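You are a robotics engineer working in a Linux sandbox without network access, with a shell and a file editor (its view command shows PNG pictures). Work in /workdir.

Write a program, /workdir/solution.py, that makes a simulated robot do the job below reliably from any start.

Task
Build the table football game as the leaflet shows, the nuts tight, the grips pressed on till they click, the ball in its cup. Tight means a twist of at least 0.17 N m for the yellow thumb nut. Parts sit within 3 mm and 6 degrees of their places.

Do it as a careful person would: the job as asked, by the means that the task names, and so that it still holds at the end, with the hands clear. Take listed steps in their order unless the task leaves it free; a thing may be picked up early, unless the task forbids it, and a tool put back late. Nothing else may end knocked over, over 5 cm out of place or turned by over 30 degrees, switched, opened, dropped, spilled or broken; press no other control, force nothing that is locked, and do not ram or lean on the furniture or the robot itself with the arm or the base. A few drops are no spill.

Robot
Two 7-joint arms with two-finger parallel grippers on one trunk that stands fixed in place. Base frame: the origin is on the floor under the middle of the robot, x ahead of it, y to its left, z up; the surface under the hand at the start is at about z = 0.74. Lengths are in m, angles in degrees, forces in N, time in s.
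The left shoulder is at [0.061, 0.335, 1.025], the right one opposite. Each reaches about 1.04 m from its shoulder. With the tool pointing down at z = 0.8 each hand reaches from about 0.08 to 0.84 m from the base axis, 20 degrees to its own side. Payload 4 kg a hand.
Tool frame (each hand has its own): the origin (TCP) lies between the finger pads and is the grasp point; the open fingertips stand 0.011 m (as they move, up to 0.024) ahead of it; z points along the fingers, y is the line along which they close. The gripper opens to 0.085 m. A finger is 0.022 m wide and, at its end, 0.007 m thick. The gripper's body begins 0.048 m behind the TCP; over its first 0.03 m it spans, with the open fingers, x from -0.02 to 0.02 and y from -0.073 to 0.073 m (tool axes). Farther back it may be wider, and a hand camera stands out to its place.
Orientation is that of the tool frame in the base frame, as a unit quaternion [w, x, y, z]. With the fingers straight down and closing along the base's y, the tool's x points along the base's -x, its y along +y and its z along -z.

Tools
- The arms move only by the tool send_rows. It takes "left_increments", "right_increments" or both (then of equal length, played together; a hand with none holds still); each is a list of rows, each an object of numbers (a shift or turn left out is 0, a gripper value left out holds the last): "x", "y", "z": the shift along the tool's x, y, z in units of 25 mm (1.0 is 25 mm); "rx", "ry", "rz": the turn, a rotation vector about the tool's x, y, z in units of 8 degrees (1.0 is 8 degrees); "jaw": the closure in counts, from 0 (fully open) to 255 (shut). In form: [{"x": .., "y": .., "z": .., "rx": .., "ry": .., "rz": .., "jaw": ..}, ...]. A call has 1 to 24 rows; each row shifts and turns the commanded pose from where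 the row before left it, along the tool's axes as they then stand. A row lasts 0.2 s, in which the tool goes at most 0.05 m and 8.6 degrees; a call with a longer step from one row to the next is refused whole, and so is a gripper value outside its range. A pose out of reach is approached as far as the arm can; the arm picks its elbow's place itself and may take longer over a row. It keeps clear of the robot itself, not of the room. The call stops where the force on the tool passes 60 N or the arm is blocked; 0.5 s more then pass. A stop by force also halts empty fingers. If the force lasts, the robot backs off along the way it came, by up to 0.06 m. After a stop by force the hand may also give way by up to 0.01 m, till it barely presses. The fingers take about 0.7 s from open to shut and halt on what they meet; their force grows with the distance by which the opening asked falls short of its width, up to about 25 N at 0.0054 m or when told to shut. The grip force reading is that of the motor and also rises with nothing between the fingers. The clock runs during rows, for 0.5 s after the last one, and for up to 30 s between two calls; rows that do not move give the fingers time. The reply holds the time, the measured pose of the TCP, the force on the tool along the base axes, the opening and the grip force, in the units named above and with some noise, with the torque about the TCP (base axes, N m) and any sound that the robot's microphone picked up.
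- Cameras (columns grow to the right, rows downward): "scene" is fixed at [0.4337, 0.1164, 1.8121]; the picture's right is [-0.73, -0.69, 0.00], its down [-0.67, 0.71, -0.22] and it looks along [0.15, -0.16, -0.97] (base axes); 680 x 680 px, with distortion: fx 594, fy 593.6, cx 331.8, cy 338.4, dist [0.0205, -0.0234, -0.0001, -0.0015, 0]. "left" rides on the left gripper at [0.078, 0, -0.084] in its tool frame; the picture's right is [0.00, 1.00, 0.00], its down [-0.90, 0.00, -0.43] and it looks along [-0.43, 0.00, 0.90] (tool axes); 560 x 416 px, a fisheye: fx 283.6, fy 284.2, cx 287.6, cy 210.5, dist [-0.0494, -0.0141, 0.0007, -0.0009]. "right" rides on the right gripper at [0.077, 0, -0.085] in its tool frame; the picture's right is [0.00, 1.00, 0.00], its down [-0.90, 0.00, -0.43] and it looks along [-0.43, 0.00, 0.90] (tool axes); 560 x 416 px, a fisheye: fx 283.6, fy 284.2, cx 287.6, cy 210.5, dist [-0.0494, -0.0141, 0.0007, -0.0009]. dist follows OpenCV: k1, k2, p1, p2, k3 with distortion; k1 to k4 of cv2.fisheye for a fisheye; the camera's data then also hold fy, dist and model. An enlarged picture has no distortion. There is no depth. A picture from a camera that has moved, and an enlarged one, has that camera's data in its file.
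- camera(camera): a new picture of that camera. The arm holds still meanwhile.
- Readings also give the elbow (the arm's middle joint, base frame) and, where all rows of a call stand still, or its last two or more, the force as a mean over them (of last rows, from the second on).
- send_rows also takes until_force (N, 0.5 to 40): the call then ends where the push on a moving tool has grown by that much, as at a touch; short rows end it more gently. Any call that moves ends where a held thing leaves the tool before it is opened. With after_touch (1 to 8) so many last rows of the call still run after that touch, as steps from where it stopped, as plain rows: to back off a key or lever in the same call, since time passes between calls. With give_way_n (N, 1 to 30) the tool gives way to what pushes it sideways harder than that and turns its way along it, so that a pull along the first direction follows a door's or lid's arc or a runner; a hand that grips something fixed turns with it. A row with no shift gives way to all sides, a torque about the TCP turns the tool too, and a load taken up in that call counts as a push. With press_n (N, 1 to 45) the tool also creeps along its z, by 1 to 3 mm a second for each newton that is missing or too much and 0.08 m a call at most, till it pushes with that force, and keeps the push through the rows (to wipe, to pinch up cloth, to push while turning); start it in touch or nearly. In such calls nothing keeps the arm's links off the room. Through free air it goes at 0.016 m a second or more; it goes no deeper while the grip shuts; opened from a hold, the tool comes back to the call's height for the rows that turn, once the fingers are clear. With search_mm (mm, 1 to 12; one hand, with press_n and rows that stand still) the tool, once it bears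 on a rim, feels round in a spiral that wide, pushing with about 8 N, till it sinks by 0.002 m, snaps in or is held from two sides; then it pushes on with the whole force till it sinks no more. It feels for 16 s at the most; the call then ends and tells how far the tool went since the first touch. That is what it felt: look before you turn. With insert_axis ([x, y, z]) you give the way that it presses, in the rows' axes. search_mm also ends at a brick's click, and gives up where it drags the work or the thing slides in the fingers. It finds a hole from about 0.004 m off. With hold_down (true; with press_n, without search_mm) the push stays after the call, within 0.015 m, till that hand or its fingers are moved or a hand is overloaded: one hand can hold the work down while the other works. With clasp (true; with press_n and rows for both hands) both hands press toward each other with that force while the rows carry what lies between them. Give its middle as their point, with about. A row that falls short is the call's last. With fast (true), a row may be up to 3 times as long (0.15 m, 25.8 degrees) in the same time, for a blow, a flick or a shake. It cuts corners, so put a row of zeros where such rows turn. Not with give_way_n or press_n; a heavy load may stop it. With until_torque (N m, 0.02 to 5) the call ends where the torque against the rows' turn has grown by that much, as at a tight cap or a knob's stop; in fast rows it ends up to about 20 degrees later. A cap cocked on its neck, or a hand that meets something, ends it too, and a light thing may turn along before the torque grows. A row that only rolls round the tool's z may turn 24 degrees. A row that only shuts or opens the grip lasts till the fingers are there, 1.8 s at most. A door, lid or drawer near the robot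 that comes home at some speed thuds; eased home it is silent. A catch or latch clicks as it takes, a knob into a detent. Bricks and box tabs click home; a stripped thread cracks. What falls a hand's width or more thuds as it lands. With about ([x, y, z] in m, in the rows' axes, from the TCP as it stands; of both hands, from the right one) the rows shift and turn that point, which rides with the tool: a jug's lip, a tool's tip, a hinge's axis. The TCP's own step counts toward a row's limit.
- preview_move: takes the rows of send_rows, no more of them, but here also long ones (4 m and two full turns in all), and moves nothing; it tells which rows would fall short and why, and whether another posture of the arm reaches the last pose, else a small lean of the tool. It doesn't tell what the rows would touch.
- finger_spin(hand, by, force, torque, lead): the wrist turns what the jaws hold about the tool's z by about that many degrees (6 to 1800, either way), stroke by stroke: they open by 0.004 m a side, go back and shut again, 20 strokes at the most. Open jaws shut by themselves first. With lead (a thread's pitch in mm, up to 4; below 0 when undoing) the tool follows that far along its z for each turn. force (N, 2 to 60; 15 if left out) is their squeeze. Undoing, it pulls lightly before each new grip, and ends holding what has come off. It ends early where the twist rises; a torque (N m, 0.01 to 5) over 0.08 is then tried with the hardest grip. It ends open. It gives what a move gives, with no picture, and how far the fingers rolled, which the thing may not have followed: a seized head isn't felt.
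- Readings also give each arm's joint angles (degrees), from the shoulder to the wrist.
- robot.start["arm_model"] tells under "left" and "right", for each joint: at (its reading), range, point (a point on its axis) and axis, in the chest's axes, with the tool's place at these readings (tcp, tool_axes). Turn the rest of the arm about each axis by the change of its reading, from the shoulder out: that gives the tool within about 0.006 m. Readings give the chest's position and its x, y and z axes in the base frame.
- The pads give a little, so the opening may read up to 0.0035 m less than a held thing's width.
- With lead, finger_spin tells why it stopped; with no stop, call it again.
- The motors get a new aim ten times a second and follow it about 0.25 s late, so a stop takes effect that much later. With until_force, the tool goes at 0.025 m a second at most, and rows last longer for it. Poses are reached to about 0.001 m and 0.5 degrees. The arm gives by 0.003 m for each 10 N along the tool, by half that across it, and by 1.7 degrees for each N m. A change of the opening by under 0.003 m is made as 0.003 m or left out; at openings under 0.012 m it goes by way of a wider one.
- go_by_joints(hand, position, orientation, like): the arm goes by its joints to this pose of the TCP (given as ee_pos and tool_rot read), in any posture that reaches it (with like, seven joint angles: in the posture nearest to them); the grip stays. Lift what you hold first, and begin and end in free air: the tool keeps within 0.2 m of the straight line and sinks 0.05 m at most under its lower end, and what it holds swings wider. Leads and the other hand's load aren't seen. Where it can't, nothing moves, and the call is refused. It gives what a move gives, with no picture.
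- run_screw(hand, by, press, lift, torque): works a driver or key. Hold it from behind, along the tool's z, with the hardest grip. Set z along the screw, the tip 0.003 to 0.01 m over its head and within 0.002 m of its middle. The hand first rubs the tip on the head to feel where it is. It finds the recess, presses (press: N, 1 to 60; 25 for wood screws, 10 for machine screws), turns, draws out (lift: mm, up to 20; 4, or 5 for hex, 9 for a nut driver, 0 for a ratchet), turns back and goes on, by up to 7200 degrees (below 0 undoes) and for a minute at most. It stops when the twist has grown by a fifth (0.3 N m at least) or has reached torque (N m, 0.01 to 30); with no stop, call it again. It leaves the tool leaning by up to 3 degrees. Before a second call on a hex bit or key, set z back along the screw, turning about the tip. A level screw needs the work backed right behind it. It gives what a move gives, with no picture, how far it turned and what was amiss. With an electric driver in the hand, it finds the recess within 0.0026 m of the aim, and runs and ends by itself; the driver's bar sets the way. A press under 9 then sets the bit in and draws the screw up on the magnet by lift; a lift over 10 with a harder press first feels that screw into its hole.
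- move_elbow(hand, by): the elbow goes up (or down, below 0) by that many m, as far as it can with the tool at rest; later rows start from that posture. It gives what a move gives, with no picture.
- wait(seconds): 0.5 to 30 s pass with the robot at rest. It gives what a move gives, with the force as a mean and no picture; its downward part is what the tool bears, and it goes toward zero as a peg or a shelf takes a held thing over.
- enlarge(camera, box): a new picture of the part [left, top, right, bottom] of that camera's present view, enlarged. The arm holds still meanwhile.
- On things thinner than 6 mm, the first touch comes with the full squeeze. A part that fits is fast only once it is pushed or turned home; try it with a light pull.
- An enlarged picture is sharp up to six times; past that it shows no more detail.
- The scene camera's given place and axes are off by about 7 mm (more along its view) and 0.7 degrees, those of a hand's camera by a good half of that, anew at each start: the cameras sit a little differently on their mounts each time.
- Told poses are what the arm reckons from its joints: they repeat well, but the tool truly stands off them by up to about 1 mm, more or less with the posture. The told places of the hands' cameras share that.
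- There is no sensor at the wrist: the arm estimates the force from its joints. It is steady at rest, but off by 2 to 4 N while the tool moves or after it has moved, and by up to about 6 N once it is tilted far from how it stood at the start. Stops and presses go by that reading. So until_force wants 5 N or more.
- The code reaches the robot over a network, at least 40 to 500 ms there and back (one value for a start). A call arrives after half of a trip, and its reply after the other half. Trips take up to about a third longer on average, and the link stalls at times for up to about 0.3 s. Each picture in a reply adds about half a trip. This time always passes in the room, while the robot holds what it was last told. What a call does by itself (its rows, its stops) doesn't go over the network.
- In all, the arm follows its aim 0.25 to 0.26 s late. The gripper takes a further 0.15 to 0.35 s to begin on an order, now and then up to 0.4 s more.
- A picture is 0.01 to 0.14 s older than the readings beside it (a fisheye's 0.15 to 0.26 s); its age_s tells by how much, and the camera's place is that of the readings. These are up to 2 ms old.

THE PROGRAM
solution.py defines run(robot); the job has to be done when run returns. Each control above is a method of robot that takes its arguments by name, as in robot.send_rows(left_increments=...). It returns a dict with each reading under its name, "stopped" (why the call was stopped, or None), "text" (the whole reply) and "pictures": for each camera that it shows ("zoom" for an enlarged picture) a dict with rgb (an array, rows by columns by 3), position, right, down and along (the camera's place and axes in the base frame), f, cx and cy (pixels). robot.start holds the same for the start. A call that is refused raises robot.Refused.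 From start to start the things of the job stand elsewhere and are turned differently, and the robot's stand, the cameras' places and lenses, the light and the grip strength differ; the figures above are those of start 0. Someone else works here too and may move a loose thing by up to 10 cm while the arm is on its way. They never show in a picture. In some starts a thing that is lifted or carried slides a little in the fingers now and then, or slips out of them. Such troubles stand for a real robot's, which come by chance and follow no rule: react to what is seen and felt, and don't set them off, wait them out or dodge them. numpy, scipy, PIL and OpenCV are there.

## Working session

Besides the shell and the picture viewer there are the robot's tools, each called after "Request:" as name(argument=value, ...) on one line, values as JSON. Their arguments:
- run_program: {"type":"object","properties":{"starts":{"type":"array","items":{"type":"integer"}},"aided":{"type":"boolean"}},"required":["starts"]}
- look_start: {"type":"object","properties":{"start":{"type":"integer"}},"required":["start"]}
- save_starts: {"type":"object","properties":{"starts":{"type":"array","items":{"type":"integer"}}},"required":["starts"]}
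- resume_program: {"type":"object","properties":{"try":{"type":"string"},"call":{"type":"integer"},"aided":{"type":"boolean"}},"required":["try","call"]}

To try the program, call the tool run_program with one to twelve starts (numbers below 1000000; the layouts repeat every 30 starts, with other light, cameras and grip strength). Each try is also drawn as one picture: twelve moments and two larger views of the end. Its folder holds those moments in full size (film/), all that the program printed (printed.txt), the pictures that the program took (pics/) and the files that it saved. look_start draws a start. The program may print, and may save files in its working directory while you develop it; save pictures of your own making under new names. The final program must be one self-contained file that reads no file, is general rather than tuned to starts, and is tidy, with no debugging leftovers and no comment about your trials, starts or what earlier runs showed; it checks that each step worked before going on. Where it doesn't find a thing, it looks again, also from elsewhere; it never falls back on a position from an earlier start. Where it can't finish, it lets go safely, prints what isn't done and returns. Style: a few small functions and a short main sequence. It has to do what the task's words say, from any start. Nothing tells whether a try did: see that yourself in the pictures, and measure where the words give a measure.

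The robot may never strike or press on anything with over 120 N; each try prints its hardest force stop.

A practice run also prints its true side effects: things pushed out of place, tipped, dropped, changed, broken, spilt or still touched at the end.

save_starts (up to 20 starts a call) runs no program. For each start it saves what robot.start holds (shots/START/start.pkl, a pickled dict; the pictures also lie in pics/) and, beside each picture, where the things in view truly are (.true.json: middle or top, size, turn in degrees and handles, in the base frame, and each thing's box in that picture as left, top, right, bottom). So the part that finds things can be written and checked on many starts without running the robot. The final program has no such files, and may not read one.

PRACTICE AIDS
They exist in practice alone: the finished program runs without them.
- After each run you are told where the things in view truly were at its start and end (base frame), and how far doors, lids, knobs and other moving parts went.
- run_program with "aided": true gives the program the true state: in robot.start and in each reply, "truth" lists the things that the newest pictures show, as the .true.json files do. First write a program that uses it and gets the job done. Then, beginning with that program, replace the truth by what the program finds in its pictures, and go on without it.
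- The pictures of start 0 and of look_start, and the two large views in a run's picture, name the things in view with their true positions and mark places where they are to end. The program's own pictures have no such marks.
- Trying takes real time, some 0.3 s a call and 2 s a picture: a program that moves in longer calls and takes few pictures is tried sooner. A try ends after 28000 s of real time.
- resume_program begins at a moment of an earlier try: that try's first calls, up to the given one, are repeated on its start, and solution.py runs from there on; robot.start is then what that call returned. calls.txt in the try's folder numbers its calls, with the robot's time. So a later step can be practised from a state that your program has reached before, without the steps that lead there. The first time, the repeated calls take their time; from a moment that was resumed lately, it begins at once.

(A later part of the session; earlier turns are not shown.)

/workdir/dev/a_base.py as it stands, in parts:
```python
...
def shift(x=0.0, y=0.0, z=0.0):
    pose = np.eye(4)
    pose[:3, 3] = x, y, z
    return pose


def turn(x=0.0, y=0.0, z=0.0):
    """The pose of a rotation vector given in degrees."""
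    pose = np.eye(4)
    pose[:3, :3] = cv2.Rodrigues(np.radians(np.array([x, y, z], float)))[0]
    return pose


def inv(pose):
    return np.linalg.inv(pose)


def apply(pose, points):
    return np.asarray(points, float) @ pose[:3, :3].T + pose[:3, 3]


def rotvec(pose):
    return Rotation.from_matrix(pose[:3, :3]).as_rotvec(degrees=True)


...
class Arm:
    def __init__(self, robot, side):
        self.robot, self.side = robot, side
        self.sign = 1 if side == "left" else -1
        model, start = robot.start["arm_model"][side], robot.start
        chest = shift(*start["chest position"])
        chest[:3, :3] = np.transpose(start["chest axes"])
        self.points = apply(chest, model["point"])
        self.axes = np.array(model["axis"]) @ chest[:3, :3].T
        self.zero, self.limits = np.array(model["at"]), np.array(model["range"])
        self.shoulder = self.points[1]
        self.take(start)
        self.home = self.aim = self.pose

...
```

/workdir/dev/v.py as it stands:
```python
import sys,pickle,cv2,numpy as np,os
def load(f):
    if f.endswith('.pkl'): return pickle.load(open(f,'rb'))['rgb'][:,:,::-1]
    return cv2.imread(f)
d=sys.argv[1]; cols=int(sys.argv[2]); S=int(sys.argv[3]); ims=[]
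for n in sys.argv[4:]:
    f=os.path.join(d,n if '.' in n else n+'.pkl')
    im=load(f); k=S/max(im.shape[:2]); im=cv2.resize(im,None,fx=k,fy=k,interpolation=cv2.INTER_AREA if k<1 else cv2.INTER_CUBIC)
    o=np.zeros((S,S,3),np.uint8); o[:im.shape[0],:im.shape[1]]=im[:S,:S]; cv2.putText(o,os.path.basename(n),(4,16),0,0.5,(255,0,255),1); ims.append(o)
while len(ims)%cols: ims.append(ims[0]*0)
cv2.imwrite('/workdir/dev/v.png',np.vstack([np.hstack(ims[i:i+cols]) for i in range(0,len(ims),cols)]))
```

Request:
run_program(starts=[23])

```text
start 23: the program ran to its end; ended at 250 s after 147 calls; force stops 0; side effects: none; picture: runs/006_start23/film.png
truly, at the start (base frame, m): football cabinet middle [0.662, 0.087, 0.784], turned -88.0 degrees; red defence rod middle [0.663, 0.334, 0.783], turned -90.0 degrees; blue attack rod middle [0.686, 0.294, 0.783], turned 90.0 degrees; red attack rod middle [0.663, 0.426, 0.783], turned -90.0 degrees; blue defence rod middle [0.686, 0.386, 0.783], turned 90.0 degrees; red goal middle [0.648, -0.403, 0.766], turned -95.0 degrees; red score bar middle [0.471, -0.205, 0.757], turned 29.0 degrees; top rail middle [0.441, 0.064, 0.746], turned -90.0 degrees; blue goal middle [0.849, 0.024, 0.766], turned 21.0 degrees; blue score bar middle [0.618, -0.187, 0.757], turned -161.0 degrees; top rail middle [0.51, 0.076, 0.746], turned -88.0 degrees; small ball middle [0.573, 0.36, 0.795], turned -90.0 degrees; red rod grip middle [0.742, -0.252, 0.749], turned -64.0 degrees; blue rod grip middle [0.646, -0.327, 0.749], turned 76.0 degrees; red rod grip middle [0.557, -0.307, 0.749], turned -112.0 degrees; blue rod grip middle [0.468, -0.304, 0.749], turned 67.0 degrees
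truly, at the end (base frame, m): football cabinet middle [0.662, 0.087, 0.784], turned -88.0 degrees; red defence rod middle [0.663, 0.334, 0.783], turned -90.0 degrees; blue attack rod middle [0.686, 0.294, 0.783], turned 90.0 degrees; red attack rod middle [0.663, 0.426, 0.783], turned -90.0 degrees; blue defence rod middle [0.686, 0.386, 0.783], turned 90.0 degrees; red goal middle [0.648, -0.403, 0.766], turned -95.0 degrees; red score bar middle [0.471, -0.205, 0.757], turned 29.0 degrees; top rail middle [0.441, 0.064, 0.746], turned -90.0 degrees; blue goal middle [0.849, 0.024, 0.766], turned 21.0 degrees; blue score bar middle [0.618, -0.187, 0.757], turned -161.0 degrees; top rail middle [0.51, 0.076, 0.746], turned -88.0 degrees; small ball middle [0.573, 0.36, 0.795], turned -90.0 degrees; red rod grip middle [0.742, -0.252, 0.749], turned -64.0 degrees; blue rod grip middle [0.646, -0.327, 0.749], turned 76.0 degrees; red rod grip middle [0.557, -0.307, 0.749], turned -112.0 degrees; blue rod grip middle [0.468, -0.304, 0.749], turned 67.0 degrees
[-0.23, -0.37, 0.01] o 0.0853 0.0 J [-24  45 -49 121 110  60  49] None t 155.8
goal4 r [ 0.6562 -0.3272  0.8624] off [-0.1  0.4 -0.2] 0.3deg F [-2.2  0.7  0.2] T [-0.18, -0.21, 0.37] o 0.0853 0.1 J [ 12  72 -32  49  73 106  45] None t 160.1
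goal5 r [ 0.655  -0.3414  0.8627] off [-0.1 -0.2 -0.1] 0.2deg F [0.3 0.1 0.3] T [0.03, -0.05, 0.01] o 0.0853 0.0 J [ 17  82  -4  16  48 117  57] None t 163.2
goal6 r [ 0.6549 -0.342   0.8624] off [0.  0.  0.1] 0.0deg F [-0.4  0.1  0.8] T [-0.06, -0.1, 0.1] o 0.0853 0.0 J [ 18  84   4  12  40 119  59] None t 167.0
bar0 r [ 0.4777 -0.1565  0.8396] off [0.1 0.2 0. ] 0.1deg F [0.6 2.  1.1] T [-0.15, -0.01, -0.02] o 0.0853 0.1 J [  11   35  -17  102   14   45 -135] None t 186.0
bar1 r [ 0.4261 -0.1962  0.8396] off [-0.1 -0.   0. ] 0.3deg F [0.5 1.6 1. ] T [-0.17, 0.14, 0.09] o 0.0853 0.2 J [-10  35 -43 113  34  44 -58] None t 190.7
bar2 r [ 0.4664 -0.244   0.8397] off [ 0.2 -0.2  0.1] 0.3deg F [-0.5  1.6  1. ] T [-0.29, 0.16, 0.01] o 0.0853 0.2 J [-28  49 -65 108  52  59  25] None t 195.4
bar3 r [ 0.4265 -0.1747  0.8617] off [-0.4  0.4  0.3] 0.2deg F [-1.8  0.4  0. ] T [-0.24, -0.42, 0.21] o 0.0853 0.0 J [ 19  47 -54 129  86  82  18] None t 200.6
bar4 r [ 0.4764 -0.1272  0.8535] off [ 0.1  0.4 -0.1] 0.1deg F [-1.   0.8  0.5] T [-0.12, -0.16, 0.36] o 0.0853 0.0 J [ 36  66 -24  62  47 109  21] None t 204.9
bar5 r [ 0.4734 -0.158   0.8541] off [0.1 0.1 0.3] 0.1deg F [ 0.2  1.6 -1. ] T [-0.28, 0.2, 0.12] o 0.0853 0.1 J [ 39  72  24  44  -1 117  27] None t 208.6
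no bar6
grip0 r [ 0.5676 -0.2671  0.8329] off [-0.  -0.4  0.3] 0.2deg F [-0.2  1.3  0.4] T [-0.21, 0.0, 0.01] o 0.0853 0.0 J [  -2   42  -15   90   13   51 -118] None t 223.6
grip1 r [ 0.5161 -0.3062  0.8324] off [-0.1 -0.  -0.2] 0.3deg F [1.6 1.1 0.8] T [-0.14, 0.28, 0.08] o 0.0853 0.1 J [-23  42 -40 101  35  50 -39] None t 228.3
grip2 r [ 0.5562 -0.3539  0.8328] off [ 0.  -0.1  0.2] 0.2deg F [0.  2.  0.6] T [-0.29, -0.02, -0.06] o 0.0853 0.0 J [-36  55 -61  92  52  65  46] None t 233.1
grip3 r [ 0.5168 -0.2855  0.8544] off [-0.1 -0.4 -0. ] 0.3deg F [-1.4  1.   0.1] T [-0.09, -0.14, -0.04] o 0.0853 0.0 J [ -6  46 -51 131 104  72  30] None t 238.2
grip4 r [ 0.566  -0.2379  0.8465] off [-0.3 -0.3 -0.1] 0.2deg F [-0.3  1.   0.4] T [-0.12, -0.08, 0.1] o 0.0853 0.0 J [ 21  68 -30  62  61 106  29] None t 242.5
grip5 r [ 0.5642 -0.263   0.8463] off [-0.1 -0.1  0. ] 0.2deg F [ 0.5  0.8 -0.4] T [-0.3, 0.01, 0.16] o 0.0853 0.0 J [ 28  78  27  31   8 118  43] None t 246.3
no grip6
```

```bash
cd /workdir; d=$(ls -d runs/* | tail -1); echo $d; cat $d/printed.txt | sed 's/ F .* J / J /' | cut -c1-200 | head -30
```

```text
runs/006_start23
 r [ 0.3997 -0.4499  0.9996] off [-0.3  0.1 -0.4] 0.3deg J [-39  12 -23 104   5  66  14] None t 7.1
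cab0 l [0.6841 0.0858 0.9406] off [ 0.5 -0.   0. ] 0.3deg J [ 16  59 -23  32  19  91 162] None t 12.8
cab1 l [0.6769 0.0767 0.9407] off [ 0.1 -0.2  0.2] 0.0deg J [  9  73 -95  32  84 107 176] None t 16.6
cab2 l [0.6486 0.0694 0.9405] off [ 0.6  0.2 -0.1] 0.3deg J [   6   68  -82   43   69  100 -109] None t 26.7
cab3 l [0.6364 0.0902 0.9404] off [ 0.4  0.2 -0.2] 0.4deg J [  1  69 -88  50  72 102 -52] None t 30.6
cab4 l [0.6487 0.1113 0.9404] off [ 0.7  0.5 -0.2] 0.4deg J [ -1  71 -93  49  78 104  10] None t 34.6
cab5 l [0.6727 0.111  0.9403] off [ 0.7  0.2 -0.3] 0.1deg J [  3  72 -94  40  82 106  76] None t 38.5
cab6 l [0.6848 0.0943 0.9407] off [1.2 0.1 0.1] 0.3deg J [  8  73 -93  31  83 106 130] None t 42.2
cabt0 l [0.5893 0.0776 0.9581] off [0.6 0.2 0.2] 0.4deg J [ -4  63 -91  87  88  94  87] None t 45.5
no cabt1
cabt2 l [0.5891 0.0903 0.9577] off [ 0.8  0.3 -0.5] 0.4deg J [ -5  48 -67  81  59  73 -65] None t 54.0
cabt3 l [0.661  0.1626 0.9579] off [ 1.   0.2 -0. ] 0.2deg J [ -19   58  -62   58   27   75 -116] None t 59.7
end0 l [0.6708 0.2025 0.9018] off [ 0.8  0.5 -0.2] 0.1deg J [  -6   58  -49   55   40   81 -122] None t 62.9
end1 l [0.6715 0.3266 0.9184] off [1.5 0.9 0.3] 0.3deg J [-40  72 -69  52  18  81 -92] None t 66.4
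end2 l [0.6767 0.3198 0.9103] off [ 0.  -0.2  0.1] 0.0deg J [-18  74 -63  22  32 108 -37] None t 71.8
side0 l [0.6749 0.3051 0.9026] off [0.2 0.  0.2] 0.2deg J [ -6  76 -23   6   5 118  -7] None t 76.5
side1 l [0.672  0.3035 0.902 ] off [0.1 0.  0.2] 0.0deg J [ -6  74 -22   9   5 117  -6] None t 79.8
no side2
rail0 l [0.5134 0.2147 0.8034] off [ 0.1 -0.3  0.2] 0.1deg J [-12  48 -43 100  41  50 101] None t 89.5
rail1 l [0.4199 0.1903 0.8034] off [-0.1  0.3  0.2] 0.4deg J [ 20  32  -2 117   2  31 -22] None t 95.6
rail2 l [0.4398 0.0804 0.9018] off [-0.2  0.4  0.6] 0.4deg J [ 32  28  -2  98   1  54 -34] None t 98.8
rail3 l [0.4707 0.2444 0.8506] off [0.7 0.4 0. ] 0.4deg J [-17  41   2 109 -52  61 -32] None t 104.5
rack0 l [0.6758 0.3296 0.9402] off [ 0.8 -0.4 -1. ] 0.3deg J [  9  48  22  55 -16  80 -81] None t 109.4
no rack1
rack2 l [0.676  0.3888 0.9406] off [ 1.  -1.2 -0.6] 0.4deg J [-12  49 -17  53  13  80  89] None t 116.3
rack3 l [0.6459 0.3591 0.9404] off [ 0.9 -0.9 -0.8] 0.4deg J [-2 42  2 63 -2 74  4] None t 121.0
rack4 l [0.5377 0.3324 0.9002] off [ 0.5 -0.  -0. ] 0.4deg J [ 17  26  -5 122  77  37  52] None t 128.0
goal0 r [ 0.6573 -0.357   0.8487] off [-0.3 -0.3  0.1] 0.3deg J [ -10   50  -16   67   14   64 -106] None t 141.2
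goal1 r [ 0.6064 -0.3962  0.8487] off [ 0.2 -0.   0.1] 0.3deg J [-28  50 -40  79  34  63 -22] None t 145.9
goal2 r [ 0.6467 -0.4441  0.8484] off [ 0.5 -0.3 -0.2] 0.2deg J [-35  62 -58  67  50  76  67] None t 150.6
```

```bash
cd /workdir; python3 dev/v.py runs/006_start23 3 560 cab0 cab3 end0 end1 rail0 rail3 rack0 rack3 rack4
```

```text
(no output)
```

View /workdir/dev/v.png

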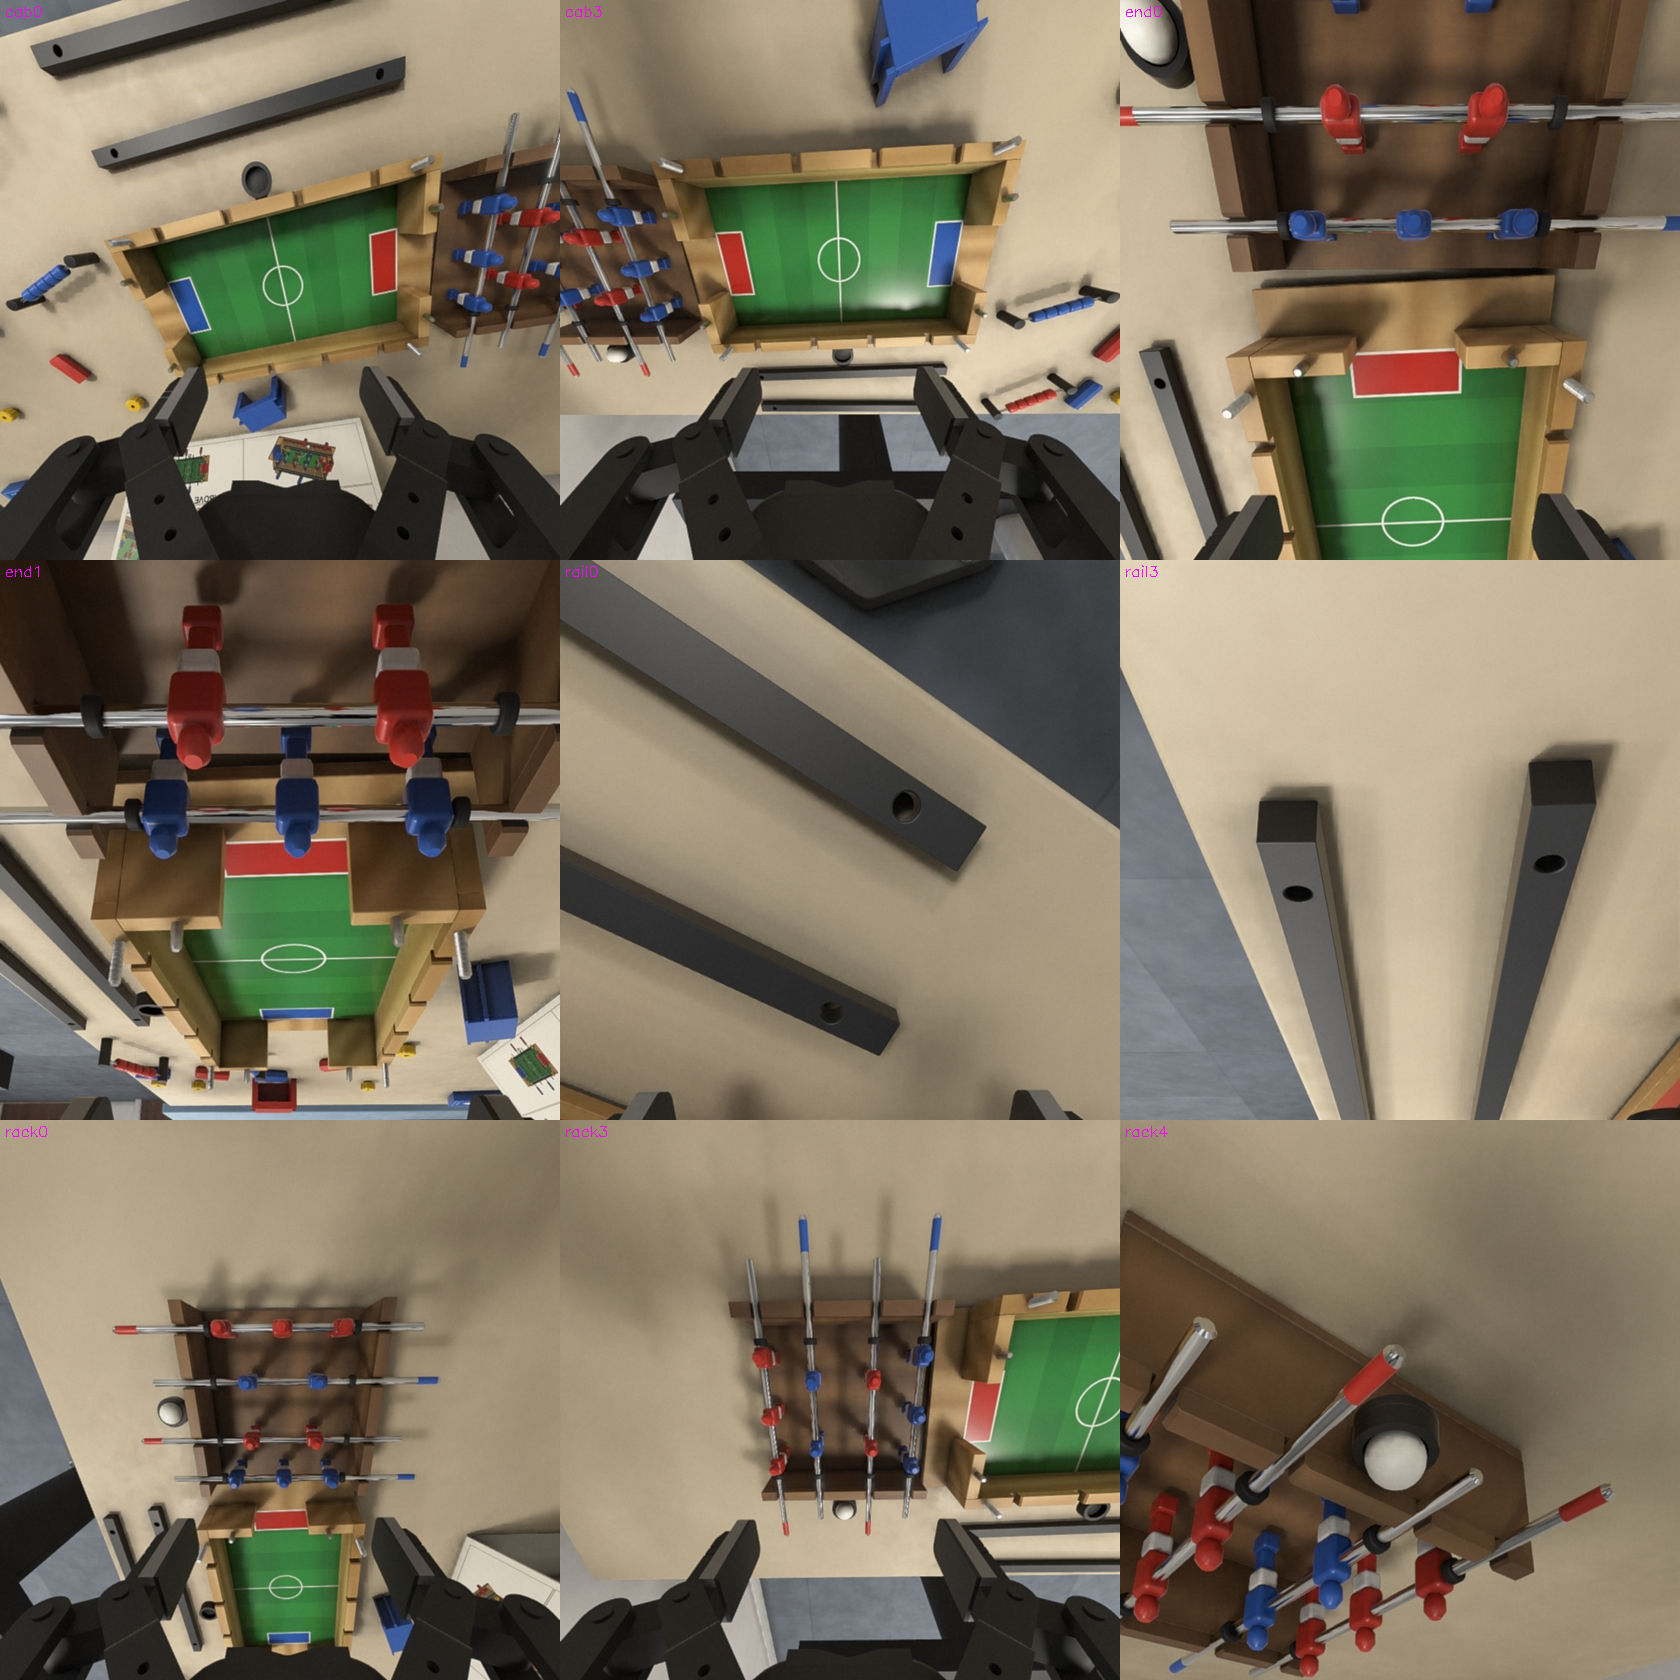

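```bash
cd /workdir; python3 dev/v.py runs/006_start23 4 420 goal0 goal1 goal2 goal3 bar0 bar1 bar3 bar4 grip0 grip1 grip3 grip4
```

```text
(no output)
```

View /workdir/dev/v.png

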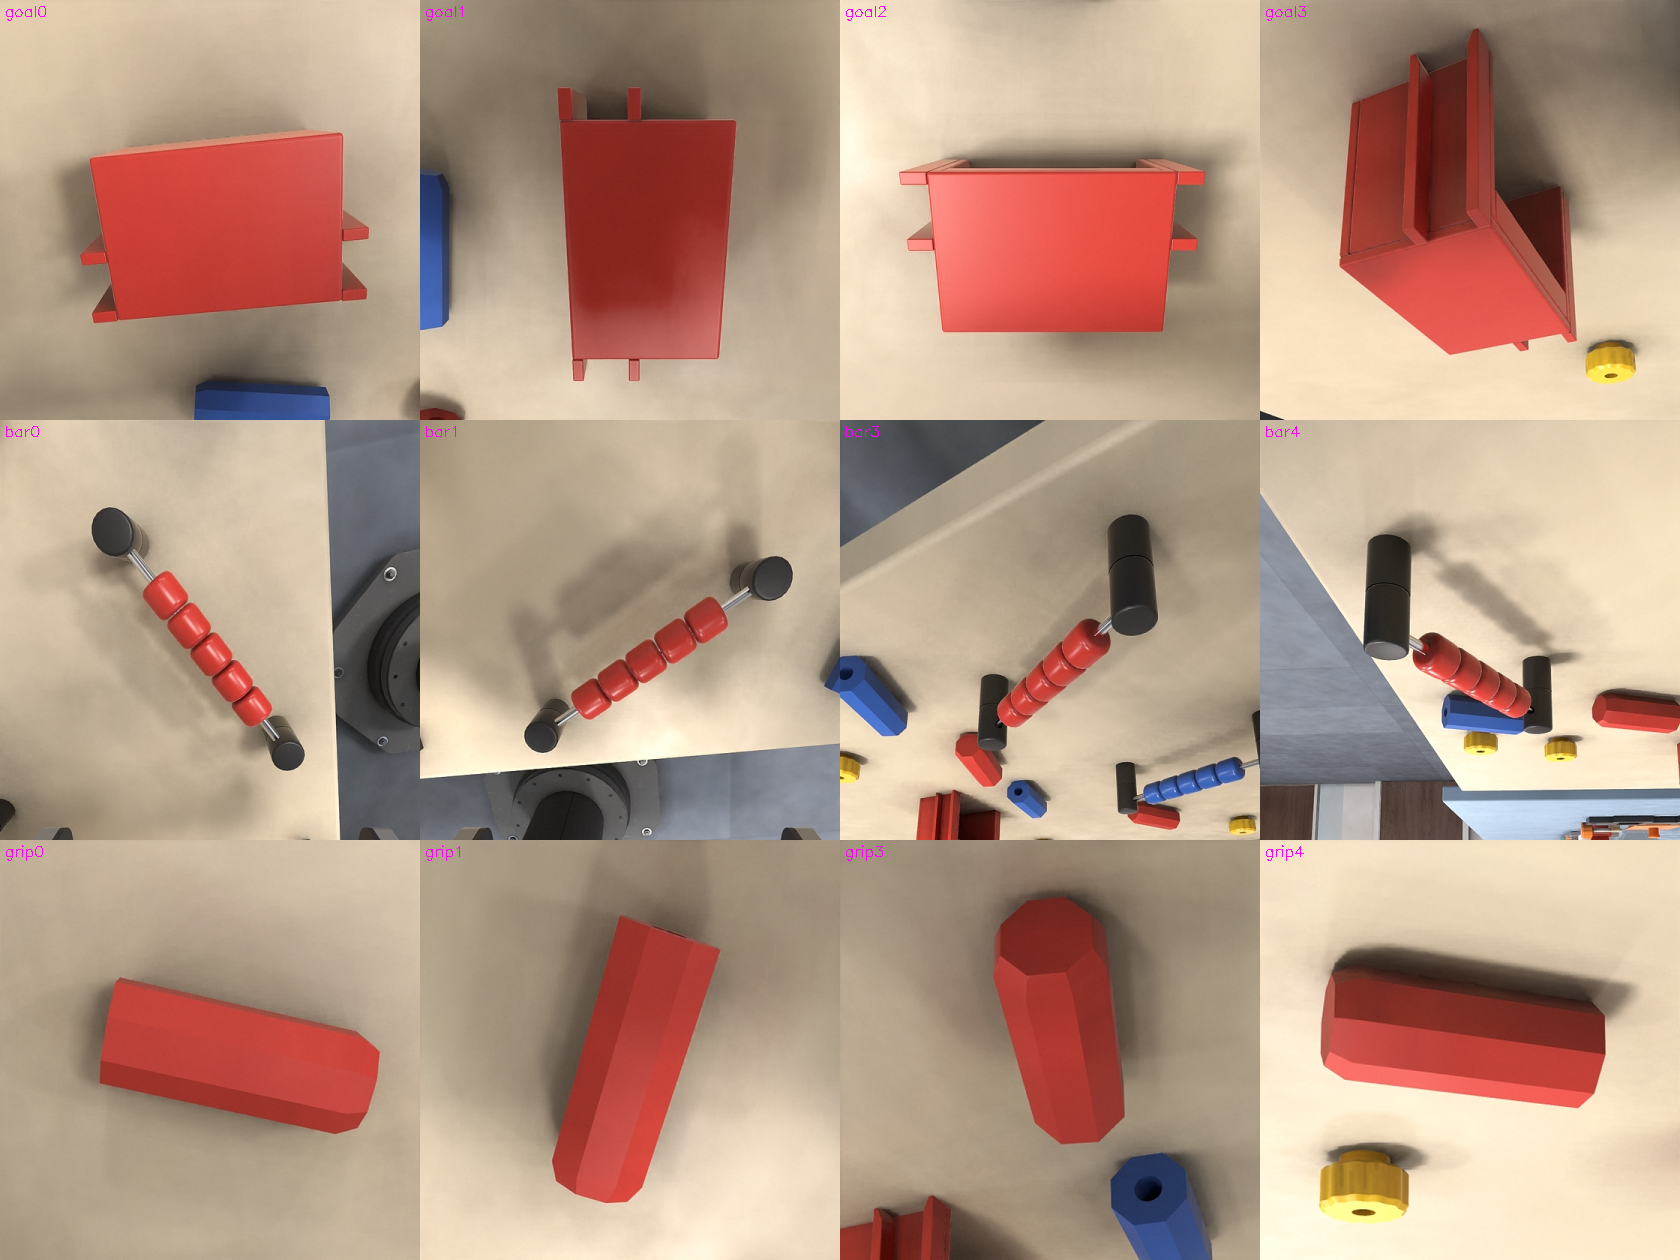

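```bash
cd /workdir; cat > dev/rect.py <<'E'
import sys,pickle; sys.path.insert(0,'/workdir/dev')
from a_base import *
def campose(p):
    C=np.eye(4);C[:3,:3]=Rotation.from_matrix(np.c_[p['right'],p['down'],p['along']]).as_matrix();C[:3,3]=p['position'];return C
def rect(p,F,xr,yr,k,corr=np.eye(4),grid=10):
    # F: plane frame; xr,yr in mm; k px/mm
    X,Y=np.meshgrid(np.arange(xr[0],xr[1],1/k),np.arange(yr[1],yr[0],-1/k))
    P=apply(inv(campose(p)@corr)@F,np.dstack([X,Y,0*X])/1000)
    u=(P[...,0]/P[...,2]*p['f']+p['cx']).astype('f4');v=(P[...,1]/P[...,2]*p['f']+p['cy']).astype('f4')
    im=cv2.remap(p['rgb'][:,:,::-1].copy(),u,v,cv2.INTER_CUBIC)
    ov=im.copy()
    for x in range(int(np.ceil(xr[0]/grid))*grid,xr[1],grid):
        c=int(round((x-xr[0])*k));cv2.line(ov,(c,0),(c,im.shape[0]),(255,255,0),1);
        if x%(2*grid)==0: cv2.putText(im,str(x),(c-10,10),0,0.35,(0,0,0),1)
    for y in range(int(np.ceil(yr[0]/grid))*grid,yr[1],grid):
        c=int(round((yr[1]-y)*k));cv2.line(ov,(0,c),(im.shape[1],c),(255,255,0),1);
        if y%(2*grid)==0:cv2.putText(im,str(y),(0,c+3),0,0.35,(0,0,0),1)
    return cv2.addWeighted(im,0.75,ov,0.25,0)
def ld(n,d='runs/006_start23'): return pickle.load(open(f'/workdir/{d}/{n}.pkl','rb'))
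def tri(obs,corr=np.eye(4)):
    A=np.zeros((3,3));b=np.zeros(3)
    for p,u,v in obs:
        C=campose(p)@corr;d=C[:3,:3]@np.array([(u-p['cx'])/p['f'],(v-p['cy'])/p['f'],1]);d/=np.linalg.norm(d)
        M=np.eye(3)-np.outer(d,d);A+=M;b+=M@C[:3,3]
    return np.linalg.solve(A,b)
if __name__=='__main__':
    a,b,e0,e1=ld('cab0'),ld('cab3'),ld('end0'),ld('end1')
    print('centre',tri([(a,282,285),(b,279,259),(e0,293,521),(e1,294,398)]))
    print('red box corner',tri([(e0,233,397),(e1,225,317)]),tri([(e0,342,393),(e1,349,314)]))
    print('end wall top',tri([(e0,235,338),(e1,220,352)]),tri([(e0,337,330),(e1,352,350)]))
    print('stud top',tri([(e0,108,412),(e1,116,420)]),'peg top',tri([(e0,177,373),(e1,177,386)]))
    F=shift(0.675,0.0875,0)@turn(z=-88)
    cv2.imwrite('/workdir/dev/v.png',np.vstack([rect(b,F@shift(z=z),(-200,200),(-125,110),3.2) for z in (0.748,0.805)]))
E
python3 dev/rect.py
```

```text
centre [0.67687103 0.08707502 0.74659748]
red box corner [0.63603905 0.19718128 0.75165011] [0.70817786 0.19994591 0.75180763]
end wall top [0.64414963 0.24624111 0.80465972] [0.69791402 0.25012945 0.80606808]
stud top [0.58723199 0.21518268 0.82415695] peg top [0.61953275 0.23125599 0.81395994]
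```

View /workdir/dev/v.png

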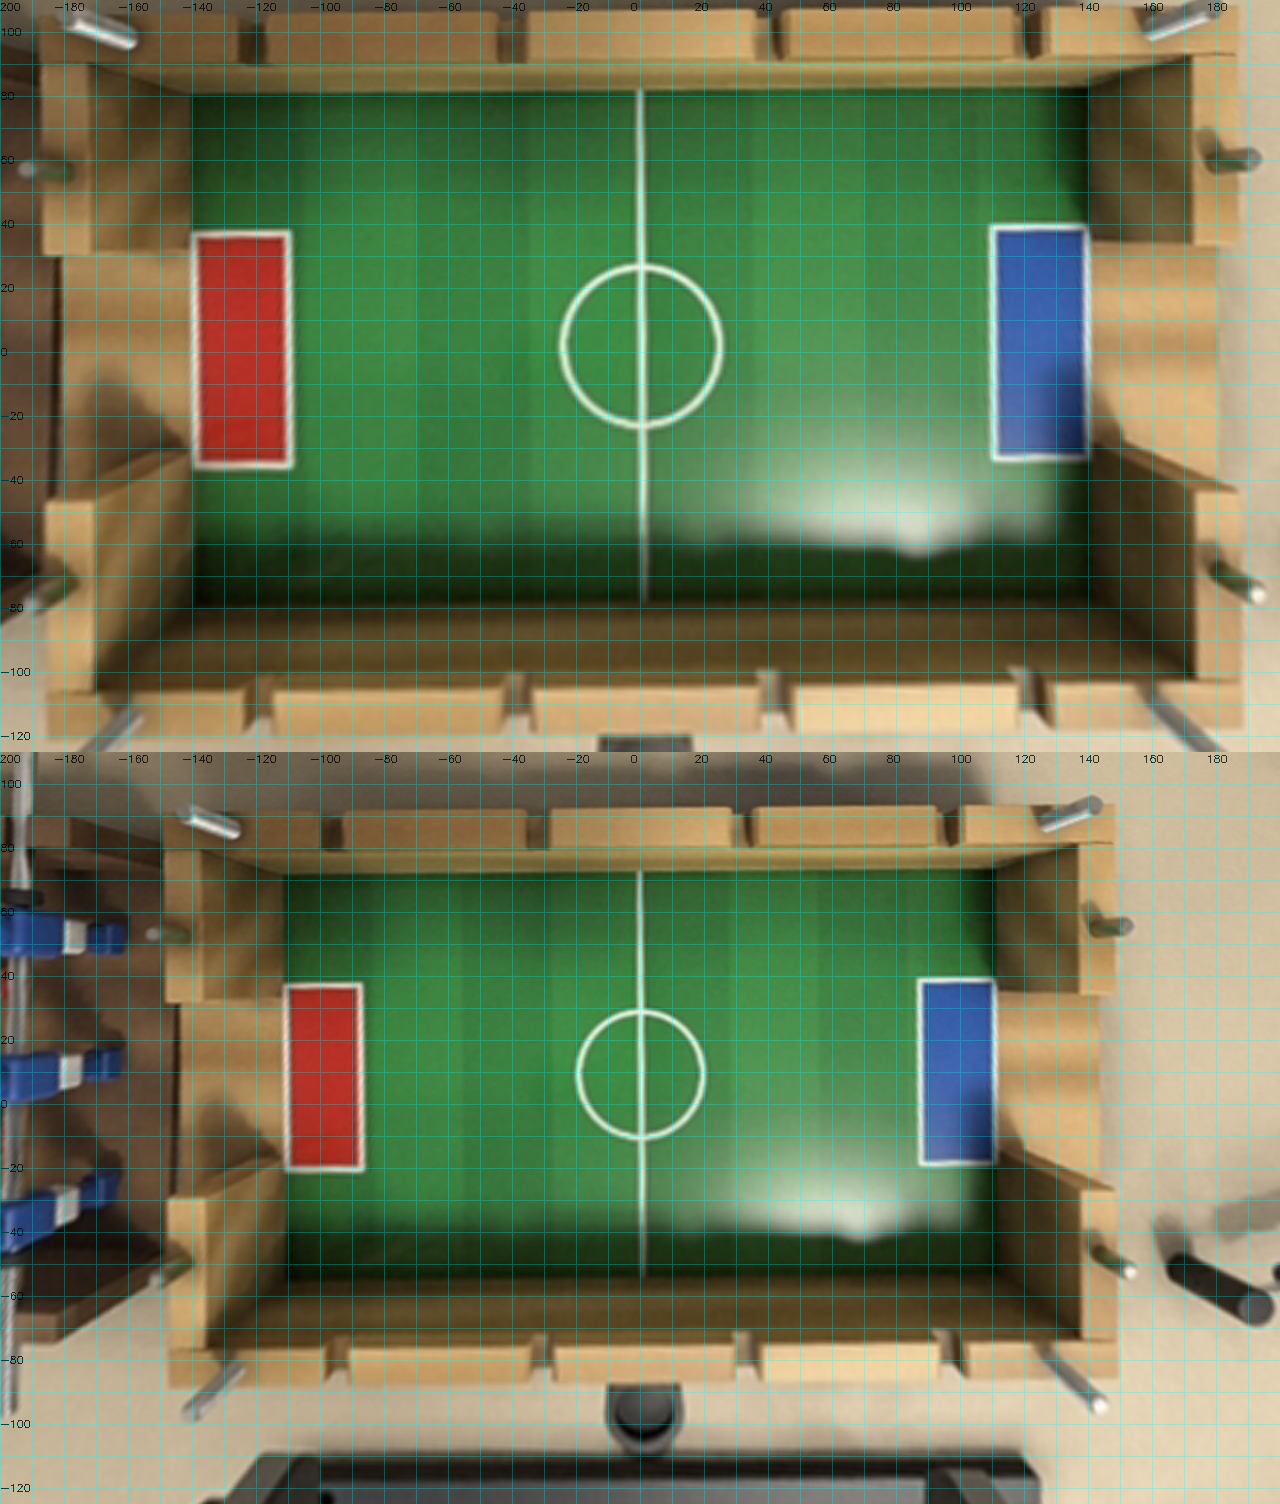

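```bash
cd /workdir; cat > dev/b_vision.py <<'E'


# ---------------------------------------------------------------- pictures and model fitting

COLOURS = ["table", "red", "blue", "green", "yellow", "dark", "white", "wood", "hidden"]


def tint(rgb, colour):
    """How much each pixel is of this colour: about 1 if it is, about 0 on the table."""
    r, g, b = np.moveaxis(rgb, -1, 0)
    total = r + g + b + 0.12
    if colour == "red":
        return np.clip(3.0 * (r - g - np.maximum(g - b, 0)) / total, 0, 1)
    if colour == "blue":
        return np.clip(4.5 * (b - np.maximum(r, g)) / total, 0, 1)
    if colour == "green":
        return np.clip(5.0 * (g - np.maximum(r, b)) / total, 0, 1)
    if colour == "yellow":
        return np.clip(4.0 * (np.minimum(r, g) - b) / total, 0, 1)
    if colour == "wood":
        return np.clip(7.0 * (np.minimum(r, 1.2 * g) - b) / total, 0, 1)
    if colour == "white":
        return np.clip(1.5 - 4.0 * (rgb.max(-1) - rgb.min(-1)) / total, 0, 1) * np.clip(total - 0.5, 0, 1)
    return np.clip(1.5 - 1.7 * rgb.max(-1), 0, 1)


class View:
    """An enlarged picture, in units of the table's colour, with its camera's pose."""

    def __init__(self, picture, balance, mount, blind=()):
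        self.rgb = (picture["rgb"] / balance).astype(np.float32)
        self.focal, self.centre = picture["f"], np.array([picture["cx"], picture["cy"]])
        self.pose = camera_pose(picture) @ mount
        self.blind = list(blind)

    def project(self, points):
        local = apply(inv(self.pose), points)
        return local[..., :2] / np.maximum(local[..., 2:], 0.01) * self.focal + self.centre

    def ground(self, pixels, height):
        """Where these pixels' rays meet a level plane."""
        flat = (np.asarray(pixels, float) - self.centre) / self.focal
        rays = np.concatenate([flat, np.ones_like(flat[..., :1])], -1) @ self.pose[:3, :3].T
        return self.pose[:3, 3] + rays * (height - self.pose[2, 3]) / np.minimum(rays[..., 2:], -0.01)

    def draw(self, solids):
        """A picture of colour numbers, higher solids over lower ones."""
        labels = np.zeros(self.rgb.shape[:2], np.uint8)
        for colour, corners in sorted(list(solids) + self.blind, key=lambda solid: solid[1][:, 2].max()):
            hull = cv2.convexHull(np.clip(self.project(corners) * 8, -1e5, 1e5).astype(np.int32))
            cv2.fillConvexPoly(labels, hull, COLOURS.index(colour), shift=3)
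        return labels

    def outline(self, solids, around=()):
        """Points on the visible colour borders of the solids, their normals in the picture and colours."""
        labels = self.draw(list(solids) + list(around))
        points, normals, colours = [], [], []
        for colour, corners in solids:
            pixels = self.project(corners)
            ring = cv2.convexHull(pixels.astype(np.float32), returnPoints=False)[:, 0]
            sides = pixels[np.roll(ring, -1)] - pixels[ring]
            lengths = np.linalg.norm(sides, axis=1) + 1e-9
            ends = np.cumsum(lengths)
            along = np.arange(min(2, ends[-1] / 2), ends[-1], max(4, ends[-1] / 600))
            side = np.searchsorted(ends, along)
            part = (1 - (ends[side] - along) / lengths[side])[:, None]
            points.append(corners[ring[side]] * (1 - part) + corners[np.roll(ring, -1)[side]] * part)
            normals.append(sides[side, ::-1] * [1, -1] / lengths[side, None])
            colours.append(np.full(len(side), COLOURS.index(colour)))
        points, normals, colours = map(np.concatenate, (points, normals, colours))
        pixels = self.project(points)
        inner, outer, further = (sample(labels, pixels + normals * reach, cv2.INTER_NEAREST)
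                                 for reach in (-1.0, 2.0, 4.0))
        hidden = COLOURS.index("hidden")
        keep = (inner == colours) & (outer != colours) & (colours != hidden) & (further != hidden)
        keep &= ((pixels > 4) & (pixels < np.array(labels.shape[::-1]) - 5)).all(1)
        return points[keep], normals[keep], colours[keep]

    def edges(self, points, normals, colours, reach):
        """How far along its normal the picture has each border, and whether it has one."""
        steps = np.arange(-reach - 3, reach + 4)
        strips = sample(self.rgb, self.project(points)[:, None] + normals[:, None] * steps[:, None])
        match = np.zeros(strips.shape[:2])
        for number in np.unique(colours):
            match[colours == number] = tint(strips[colours == number], COLOURS[number])
        drop = np.maximum(match[:, :-4], match[:, 1:-3]) - np.minimum(match[:, 3:-1], match[:, 4:])
        places = steps[2:-2]
        best = np.argmax(drop * (1 - 0.3 * np.abs(places) / (reach + 1)), 1)
        slope = np.linalg.norm(strips[:, 3:-1] - strips[:, 1:-3], axis=2)
        weight = slope ** 3 * (np.abs(places - places[best, None]) <= 2) * (drop > 0.5 * drop.max(1)[:, None]) + 1e-12
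        return weight @ places / weight.sum(1), drop[np.arange(len(best)), best] > 0.25


def camera_pose(picture):
    pose = shift(*picture["position"])
    pose[:3, :3] = Rotation.from_matrix(np.c_[picture["right"], picture["down"], picture["along"]]).as_matrix()
    return pose


def sample(image, pixels, mode=cv2.INTER_LINEAR):
    grid = pixels.reshape(len(pixels), -1, 2).astype(np.float32)
    values = cv2.remap(image, grid, None, mode, borderMode=cv2.BORDER_REPLICATE)
    return values.reshape(pixels.shape[:-1] + image.shape[2:])


def placed(solids, pose):
    return [(colour, apply(pose, corners)) for colour, corners in solids]


def nudge(change):
    return shift(*change[:3]) @ turn(*np.degrees(change[3:6]))


def fit(views, solids, guess, freedom, around=(), search=0.006, mount_freedom=None):
    """The pose near the guess at which the solids' outline lies on the pictures' edges.

    freedom says how far the pose may stray along and about its own axes (mm, degrees). Gives the
    pose, the share of the outline that was found, and the shift of the camera if that is let free.
    """
    units = np.repeat([1e-3, np.pi / 180], 3)
    stiffness = 1 / (np.r_[freedom, mount_freedom or [1e-6] * 6] * np.tile(units, 2)) ** 2
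    change, told, share = np.zeros(12), [view.pose for view in views], 0.0
    for stage in (1, 0.7, 0.4, 0.2, 0.1, 0.1):
        pose = guess @ nudge(change)
        slopes, misses, reaches, total = [], [], [], 0
        for view, camera in zip(views, told):
            view.pose = camera @ nudge(change[6:])
            points, normals, colours = view.outline(placed(solids, pose), around)
            total += len(points)
            if len(points) == 0:
                continue
            seen = apply(inv(view.pose), points)
            reach = int(np.clip(stage * search * view.focal / np.median(seen[:, 2]), 3, 60))
            miss, found = view.edges(points, normals, colours, reach)
            pull = np.c_[normals, -(normals * seen[:, :2]).sum(1) / seen[:, 2]] * view.focal / seen[:, 2:]
            own = pull @ (inv(pose) @ view.pose)[:3, :3].T
            slope = np.c_[own, np.cross(apply(inv(pose), points), own), -pull, -np.cross(seen, pull)]
            slopes.append(slope[found]), misses.append(miss[found]), reaches.append(np.full(found.sum(), reach))
        if sum(map(len, misses)) < 8:
            return guess, 0.0, np.eye(4)
        slope, miss, reach = map(np.concatenate, (slopes, misses, reaches))
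        step = np.zeros(12)
        for softness in (1.0, 0.6, 0.4, 0.3, 0.3):
            weight = 0.4 / (1 + ((miss - slope @ step) / (softness * reach)) ** 2) ** 2
            step = np.linalg.solve(slope.T * weight @ slope + np.diag(stiffness),
                                   slope.T * weight @ miss - stiffness * change)
        change += step
        share = np.sum(np.abs(miss - slope @ step) < 0.6 * reach) / total
    return guess @ nudge(change), share, nudge(change[6:])
E
cat > dev/c_models.py <<'E'


# ---------------------------------------------------------------- shapes (convex solids, given in mm)

def box(colour, x, y, z):
    return colour, np.array([[a, b, c] for a in x for b in y for c in z]) / 1000


def lathe(colour, profile, at=(0, 0, 0), axis=2, sides=20):
    """A round solid from pairs of (place along the axis, radius)."""
    angles = (np.arange(sides) + 0.5) * 2 * np.pi / sides
    rings = [np.c_[radius * np.cos(angles), radius * np.sin(angles), np.full(sides, place)]
             for place, radius in profile]
    return colour, (np.roll(np.vstack(rings), axis - 2, axis=1) + at) / 1000
E
cat > dev/dims.py <<'E'
import sys,pickle; sys.path.insert(0,'/workdir/dev')
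exec(open('/workdir/dev/a_base.py').read());exec(open('/workdir/dev/b_vision.py').read());exec(open('/workdir/dev/c_models.py').read())
def ld(n,d='runs/006_start23'): return pickle.load(open(f'/workdir/{d}/{n}.pkl','rb'))
BL=[box('hidden',(-13,13),(s*41,s*56),(-30,13)) for s in (1,-1)]+[box('hidden',(-20,20),(s*30,s*76),(-80,-22)) for s in (1,-1)]+[box('hidden',(-40,38),(-45,45),(-120,-55))]
def mk(p,bal,mount=np.eye(4)): return View(p,np.array(bal),mount,placed(BL,p['tool']))
def overlay(v,solids,around=(),k=1):
    im=np.clip(v.rgb*[215,195,160],0,255).astype('u1')[:,:,::-1].copy()
    im=cv2.resize(im,None,fx=k,fy=k,interpolation=cv2.INTER_CUBIC)
    P,n,c=v.outline(solids,around)
    if len(P):
        m,f=v.edges(P,n,c,3)
        for u,mm,ff in zip((v.project(P)+0.5)*k-0.5,m,f):
            cv2.circle(im,tuple(np.round(u*8).astype(int)),6,(255,255,0) if ff and abs(mm)<1.5 else (255,0,255),-1,shift=3)
    return im
def fitdims(views,build,d,pose,fixed=(),posefree=(1,1,0,0,0,1),cam=False,reaches=(10,8,6,4,3,3,3,3),around=()):
    keys=[k for k in d if k not in fixed]; mount=np.eye(4)
    for reach in reaches:
        S=placed(build(d),pose); Js=[];ms=[]
        dS=[]
        for k in keys:
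            e=dict(d);e[k]+=0.01;dS.append(placed(build(e),pose))
        for v in views:
            P,n,c=v.outline(S,around)
            if not len(P):continue
            m,f=v.edges(P,n,c,reach)
            V=np.vstack([s[1] for s in S])
            # derivative of each sample through the hull edge that it lies on
            A=[];B=[];o=0
            for col,cs in S:
                r=cv2.convexHull(v.project(cs).astype('f4'),returnPoints=False)[:,0];A+=list(r+o);B+=list(np.roll(r,-1)+o);o+=len(cs)
            A=np.array(A);B=np.array(B);E=V[B]-V[A]
            t=np.clip(((P[:,None]-V[A][None])*E).sum(2)/((E**2).sum(1)+1e-18),0,1)
            dist=np.linalg.norm(V[A][None]+t[...,None]*E-P[:,None],axis=2);j=dist.argmin(1);t=t[np.arange(len(j)),j][:,None]
            u0=v.project(P);cols=[]
            for s2 in dS:
                W=np.vstack([s[1] for s in s2])-V
                cols.append(((v.project(P+W[A[j]]*(1-t)+W[B[j]]*t)-u0)*n).sum(1)/0.01)
            for i in range(6):
                e=np.zeros(6);e[i]=1e-5 if i<3 else np.radians(0.01)
                cols.append(((v.project(apply(pose@nudge(e)@inv(pose),P))-u0)*n).sum(1)/0.01*posefree[i])
            for i in range(6):
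                e=np.zeros(6);e[i]=1e-5 if i<3 else np.radians(0.01)
                cols.append(((v.project(apply(v.pose@inv(nudge(e))@inv(v.pose),P))-u0)*n).sum(1)/0.01*cam)
            Js.append(np.array(cols).T[f]);ms.append(m[f])
        J=np.vstack(Js);m=np.concatenate(ms);x=np.zeros(J.shape[1])
        for _ in range(6):
            w=1/(1+((m-J@x)/(0.35*reach))**2)**2;Hs=J.T*w@J+np.eye(len(x))*0.5;x=np.linalg.solve(Hs,J.T*w@m)
        for k,dx in zip(keys,x): d[k]+=dx
        u=np.repeat([1e-3,np.pi/180],3)
        pose=pose@nudge(x[-12:-6]*u);mount=mount@nudge(x[-6:]*u)
        for v in views: v.pose=v.pose@nudge(x[-6:]*u)
    sd=np.sqrt(np.diag(np.linalg.inv(Hs)))
    print('n',len(m),'med',np.median(np.abs(m)).round(2),' '.join(f'{k}={d[k]:.2f}({s:.2f})' for k,s in zip(keys,sd)))
    print('pose',pose[:3,3].round(4),rotvec(pose).round(2),'mount',(mount[:3,3]*1000).round(2),rotvec(mount).round(2))
    return pose,mount
def tile(ims,c):
    ims=list(ims)
    while len(ims)%c: ims.append(ims[0]*0)
    cv2.imwrite('/workdir/dev/v.png',np.vstack([np.hstack(ims[i:i+c]) for i in range(0,len(ims),c)]))
E
cat > dev/d1.py <<'E'
exec(open('/workdir/dev/dims.py').read())
def cab(d):
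    g=type('o',(),d);f=g.f;top=g.top
    S=[box('wood',(-181,181),(-g.wo,g.wo),(0,f-0.01)),box('green',(-g.fx,g.fx),(-g.fy,g.fy),(f,)),box('white',(-g.lw,g.lw),(-g.fy,g.fy),(f+.01,))]
    S[2:2]=[lathe('white',[(f+0.002,g.r+g.lw)],sides=40),lathe('green',[(f+0.004,g.r-g.lw)],sides=40)]
    for s,c in ((-1,'red'),(1,'blue')):
        S+=[box('white',(s*(g.b0-2*g.lw),s*g.fx),(-g.by-2*g.lw,g.by+2*g.lw),(f+.01,)),box(c,(s*g.b0,s*g.b1),(-g.by,g.by),(f+.02,))]
        S.append(box('wood',(-g.ex,g.ex),(s*g.fy,s*g.wo),(f,g.sl)))
        cuts=[-g.ex,-g.s2-g.sw,-g.s2+g.sw,-g.s1-g.sw,-g.s1+g.sw,g.s1-g.sw,g.s1+g.sw,g.s2-g.sw,g.s2+g.sw,g.ex]
        for i in range(0,10,2): S.append(box('wood',cuts[i:i+2],(s*g.fy,s*g.wo),(f,top)))
        for t in (1,-1):
            S.append(box('wood',(s*g.fx,s*g.ex),(t*g.gy,t*g.fy),(f,top)))
            S.append(lathe('white',[(top,g.sr),(88,g.sr)],(s*g.sx,t*g.sy,0)))
            S.append(lathe('white',[(top,g.pr),(g.ph,g.pr)],(s*g.px,t*g.py,0)))
    S.append(lathe('dark',[(g.c0,g.cr),(g.c1,g.cr)],(0,-g.cy,0)))
    return S
d=dict(f=8,top=62,wo=92,fx=140,fy=80,lw=0.8,r=25,b0=111,b1=139,by=35,ex=152,sl=53,s1=32.5,s2=97.5,sw=3.5,gy=31,sr=3,sx=130,sy=86,pr=2.5,ph=74,px=146,py=52,c0=35,c1=48,cr=14,cy=108)
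names=[f'cab{i}' for i in range(7)]+['cabt0','cabt2','cabt3','end0','end1','end2']
V=[mk(ld(n),(205,187,155)) for n in names]
pose=shift(0.677,0.0875,0.74)@turn(z=-88)
pose,mount=fitdims(V[:10],cab,dict(d),pose,fixed=list(d),cam=True)
pose,m2=fitdims(V,cab,d,pose,cam=True,reaches=(6,5,4,4,3,3,3,3))
pickle.dump(mount@m2,open('dev/mountL23.pkl','wb'));print(mount@m2)
tile([overlay(V[i],placed(cab(d),pose)) for i in (0,3,8,10,11,12)],3)
E
time python3 dev/d1.py
```

```text
n 8653 med 0.46 
pose [0.6764 0.0874 0.74  ] [  0.     0.   -87.44] mount [-1.2   0.49 -0.92] [-0.18  0.18 -0.01]
n 13525 med 0.29 f=11.12(0.06) top=63.58(0.08) wo=92.10(0.03) fx=140.56(0.05) fy=80.07(0.03) lw=1.37(0.02) r=24.63(0.05) b0=111.64(0.06) b1=138.72(0.06) by=34.94(0.06) ex=152.23(0.05) sl=63.74(0.09) s1=37.72(0.54) s2=103.58(0.42) sw=-0.78(0.35) gy=31.45(0.07) sr=2.94(0.07) sx=130.34(0.15) sy=86.24(0.09) pr=2.86(0.09) ph=76.37(0.24) px=146.08(0.16) py=52.01(0.10) c0=42.56(0.60) c1=50.43(0.31) cr=13.56(0.10) cy=108.50(0.14)
pose [0.6762 0.0875 0.74  ] [  0.     0.   -87.86] mount [-0.21  0.69 -2.96] [-0.14 -0.07  0.44]
[[ 0.99996983 -0.00753332  0.00189491 -0.00142406]
 [ 0.00752276  0.99995649  0.00551637  0.00117146]
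 [-0.00193638 -0.00550195  0.99998299 -0.00389065]
 [ 0.          0.          0.          1.        ]]
real	0m6.990s
user	0m7.771s
sys	0m0.252s
```

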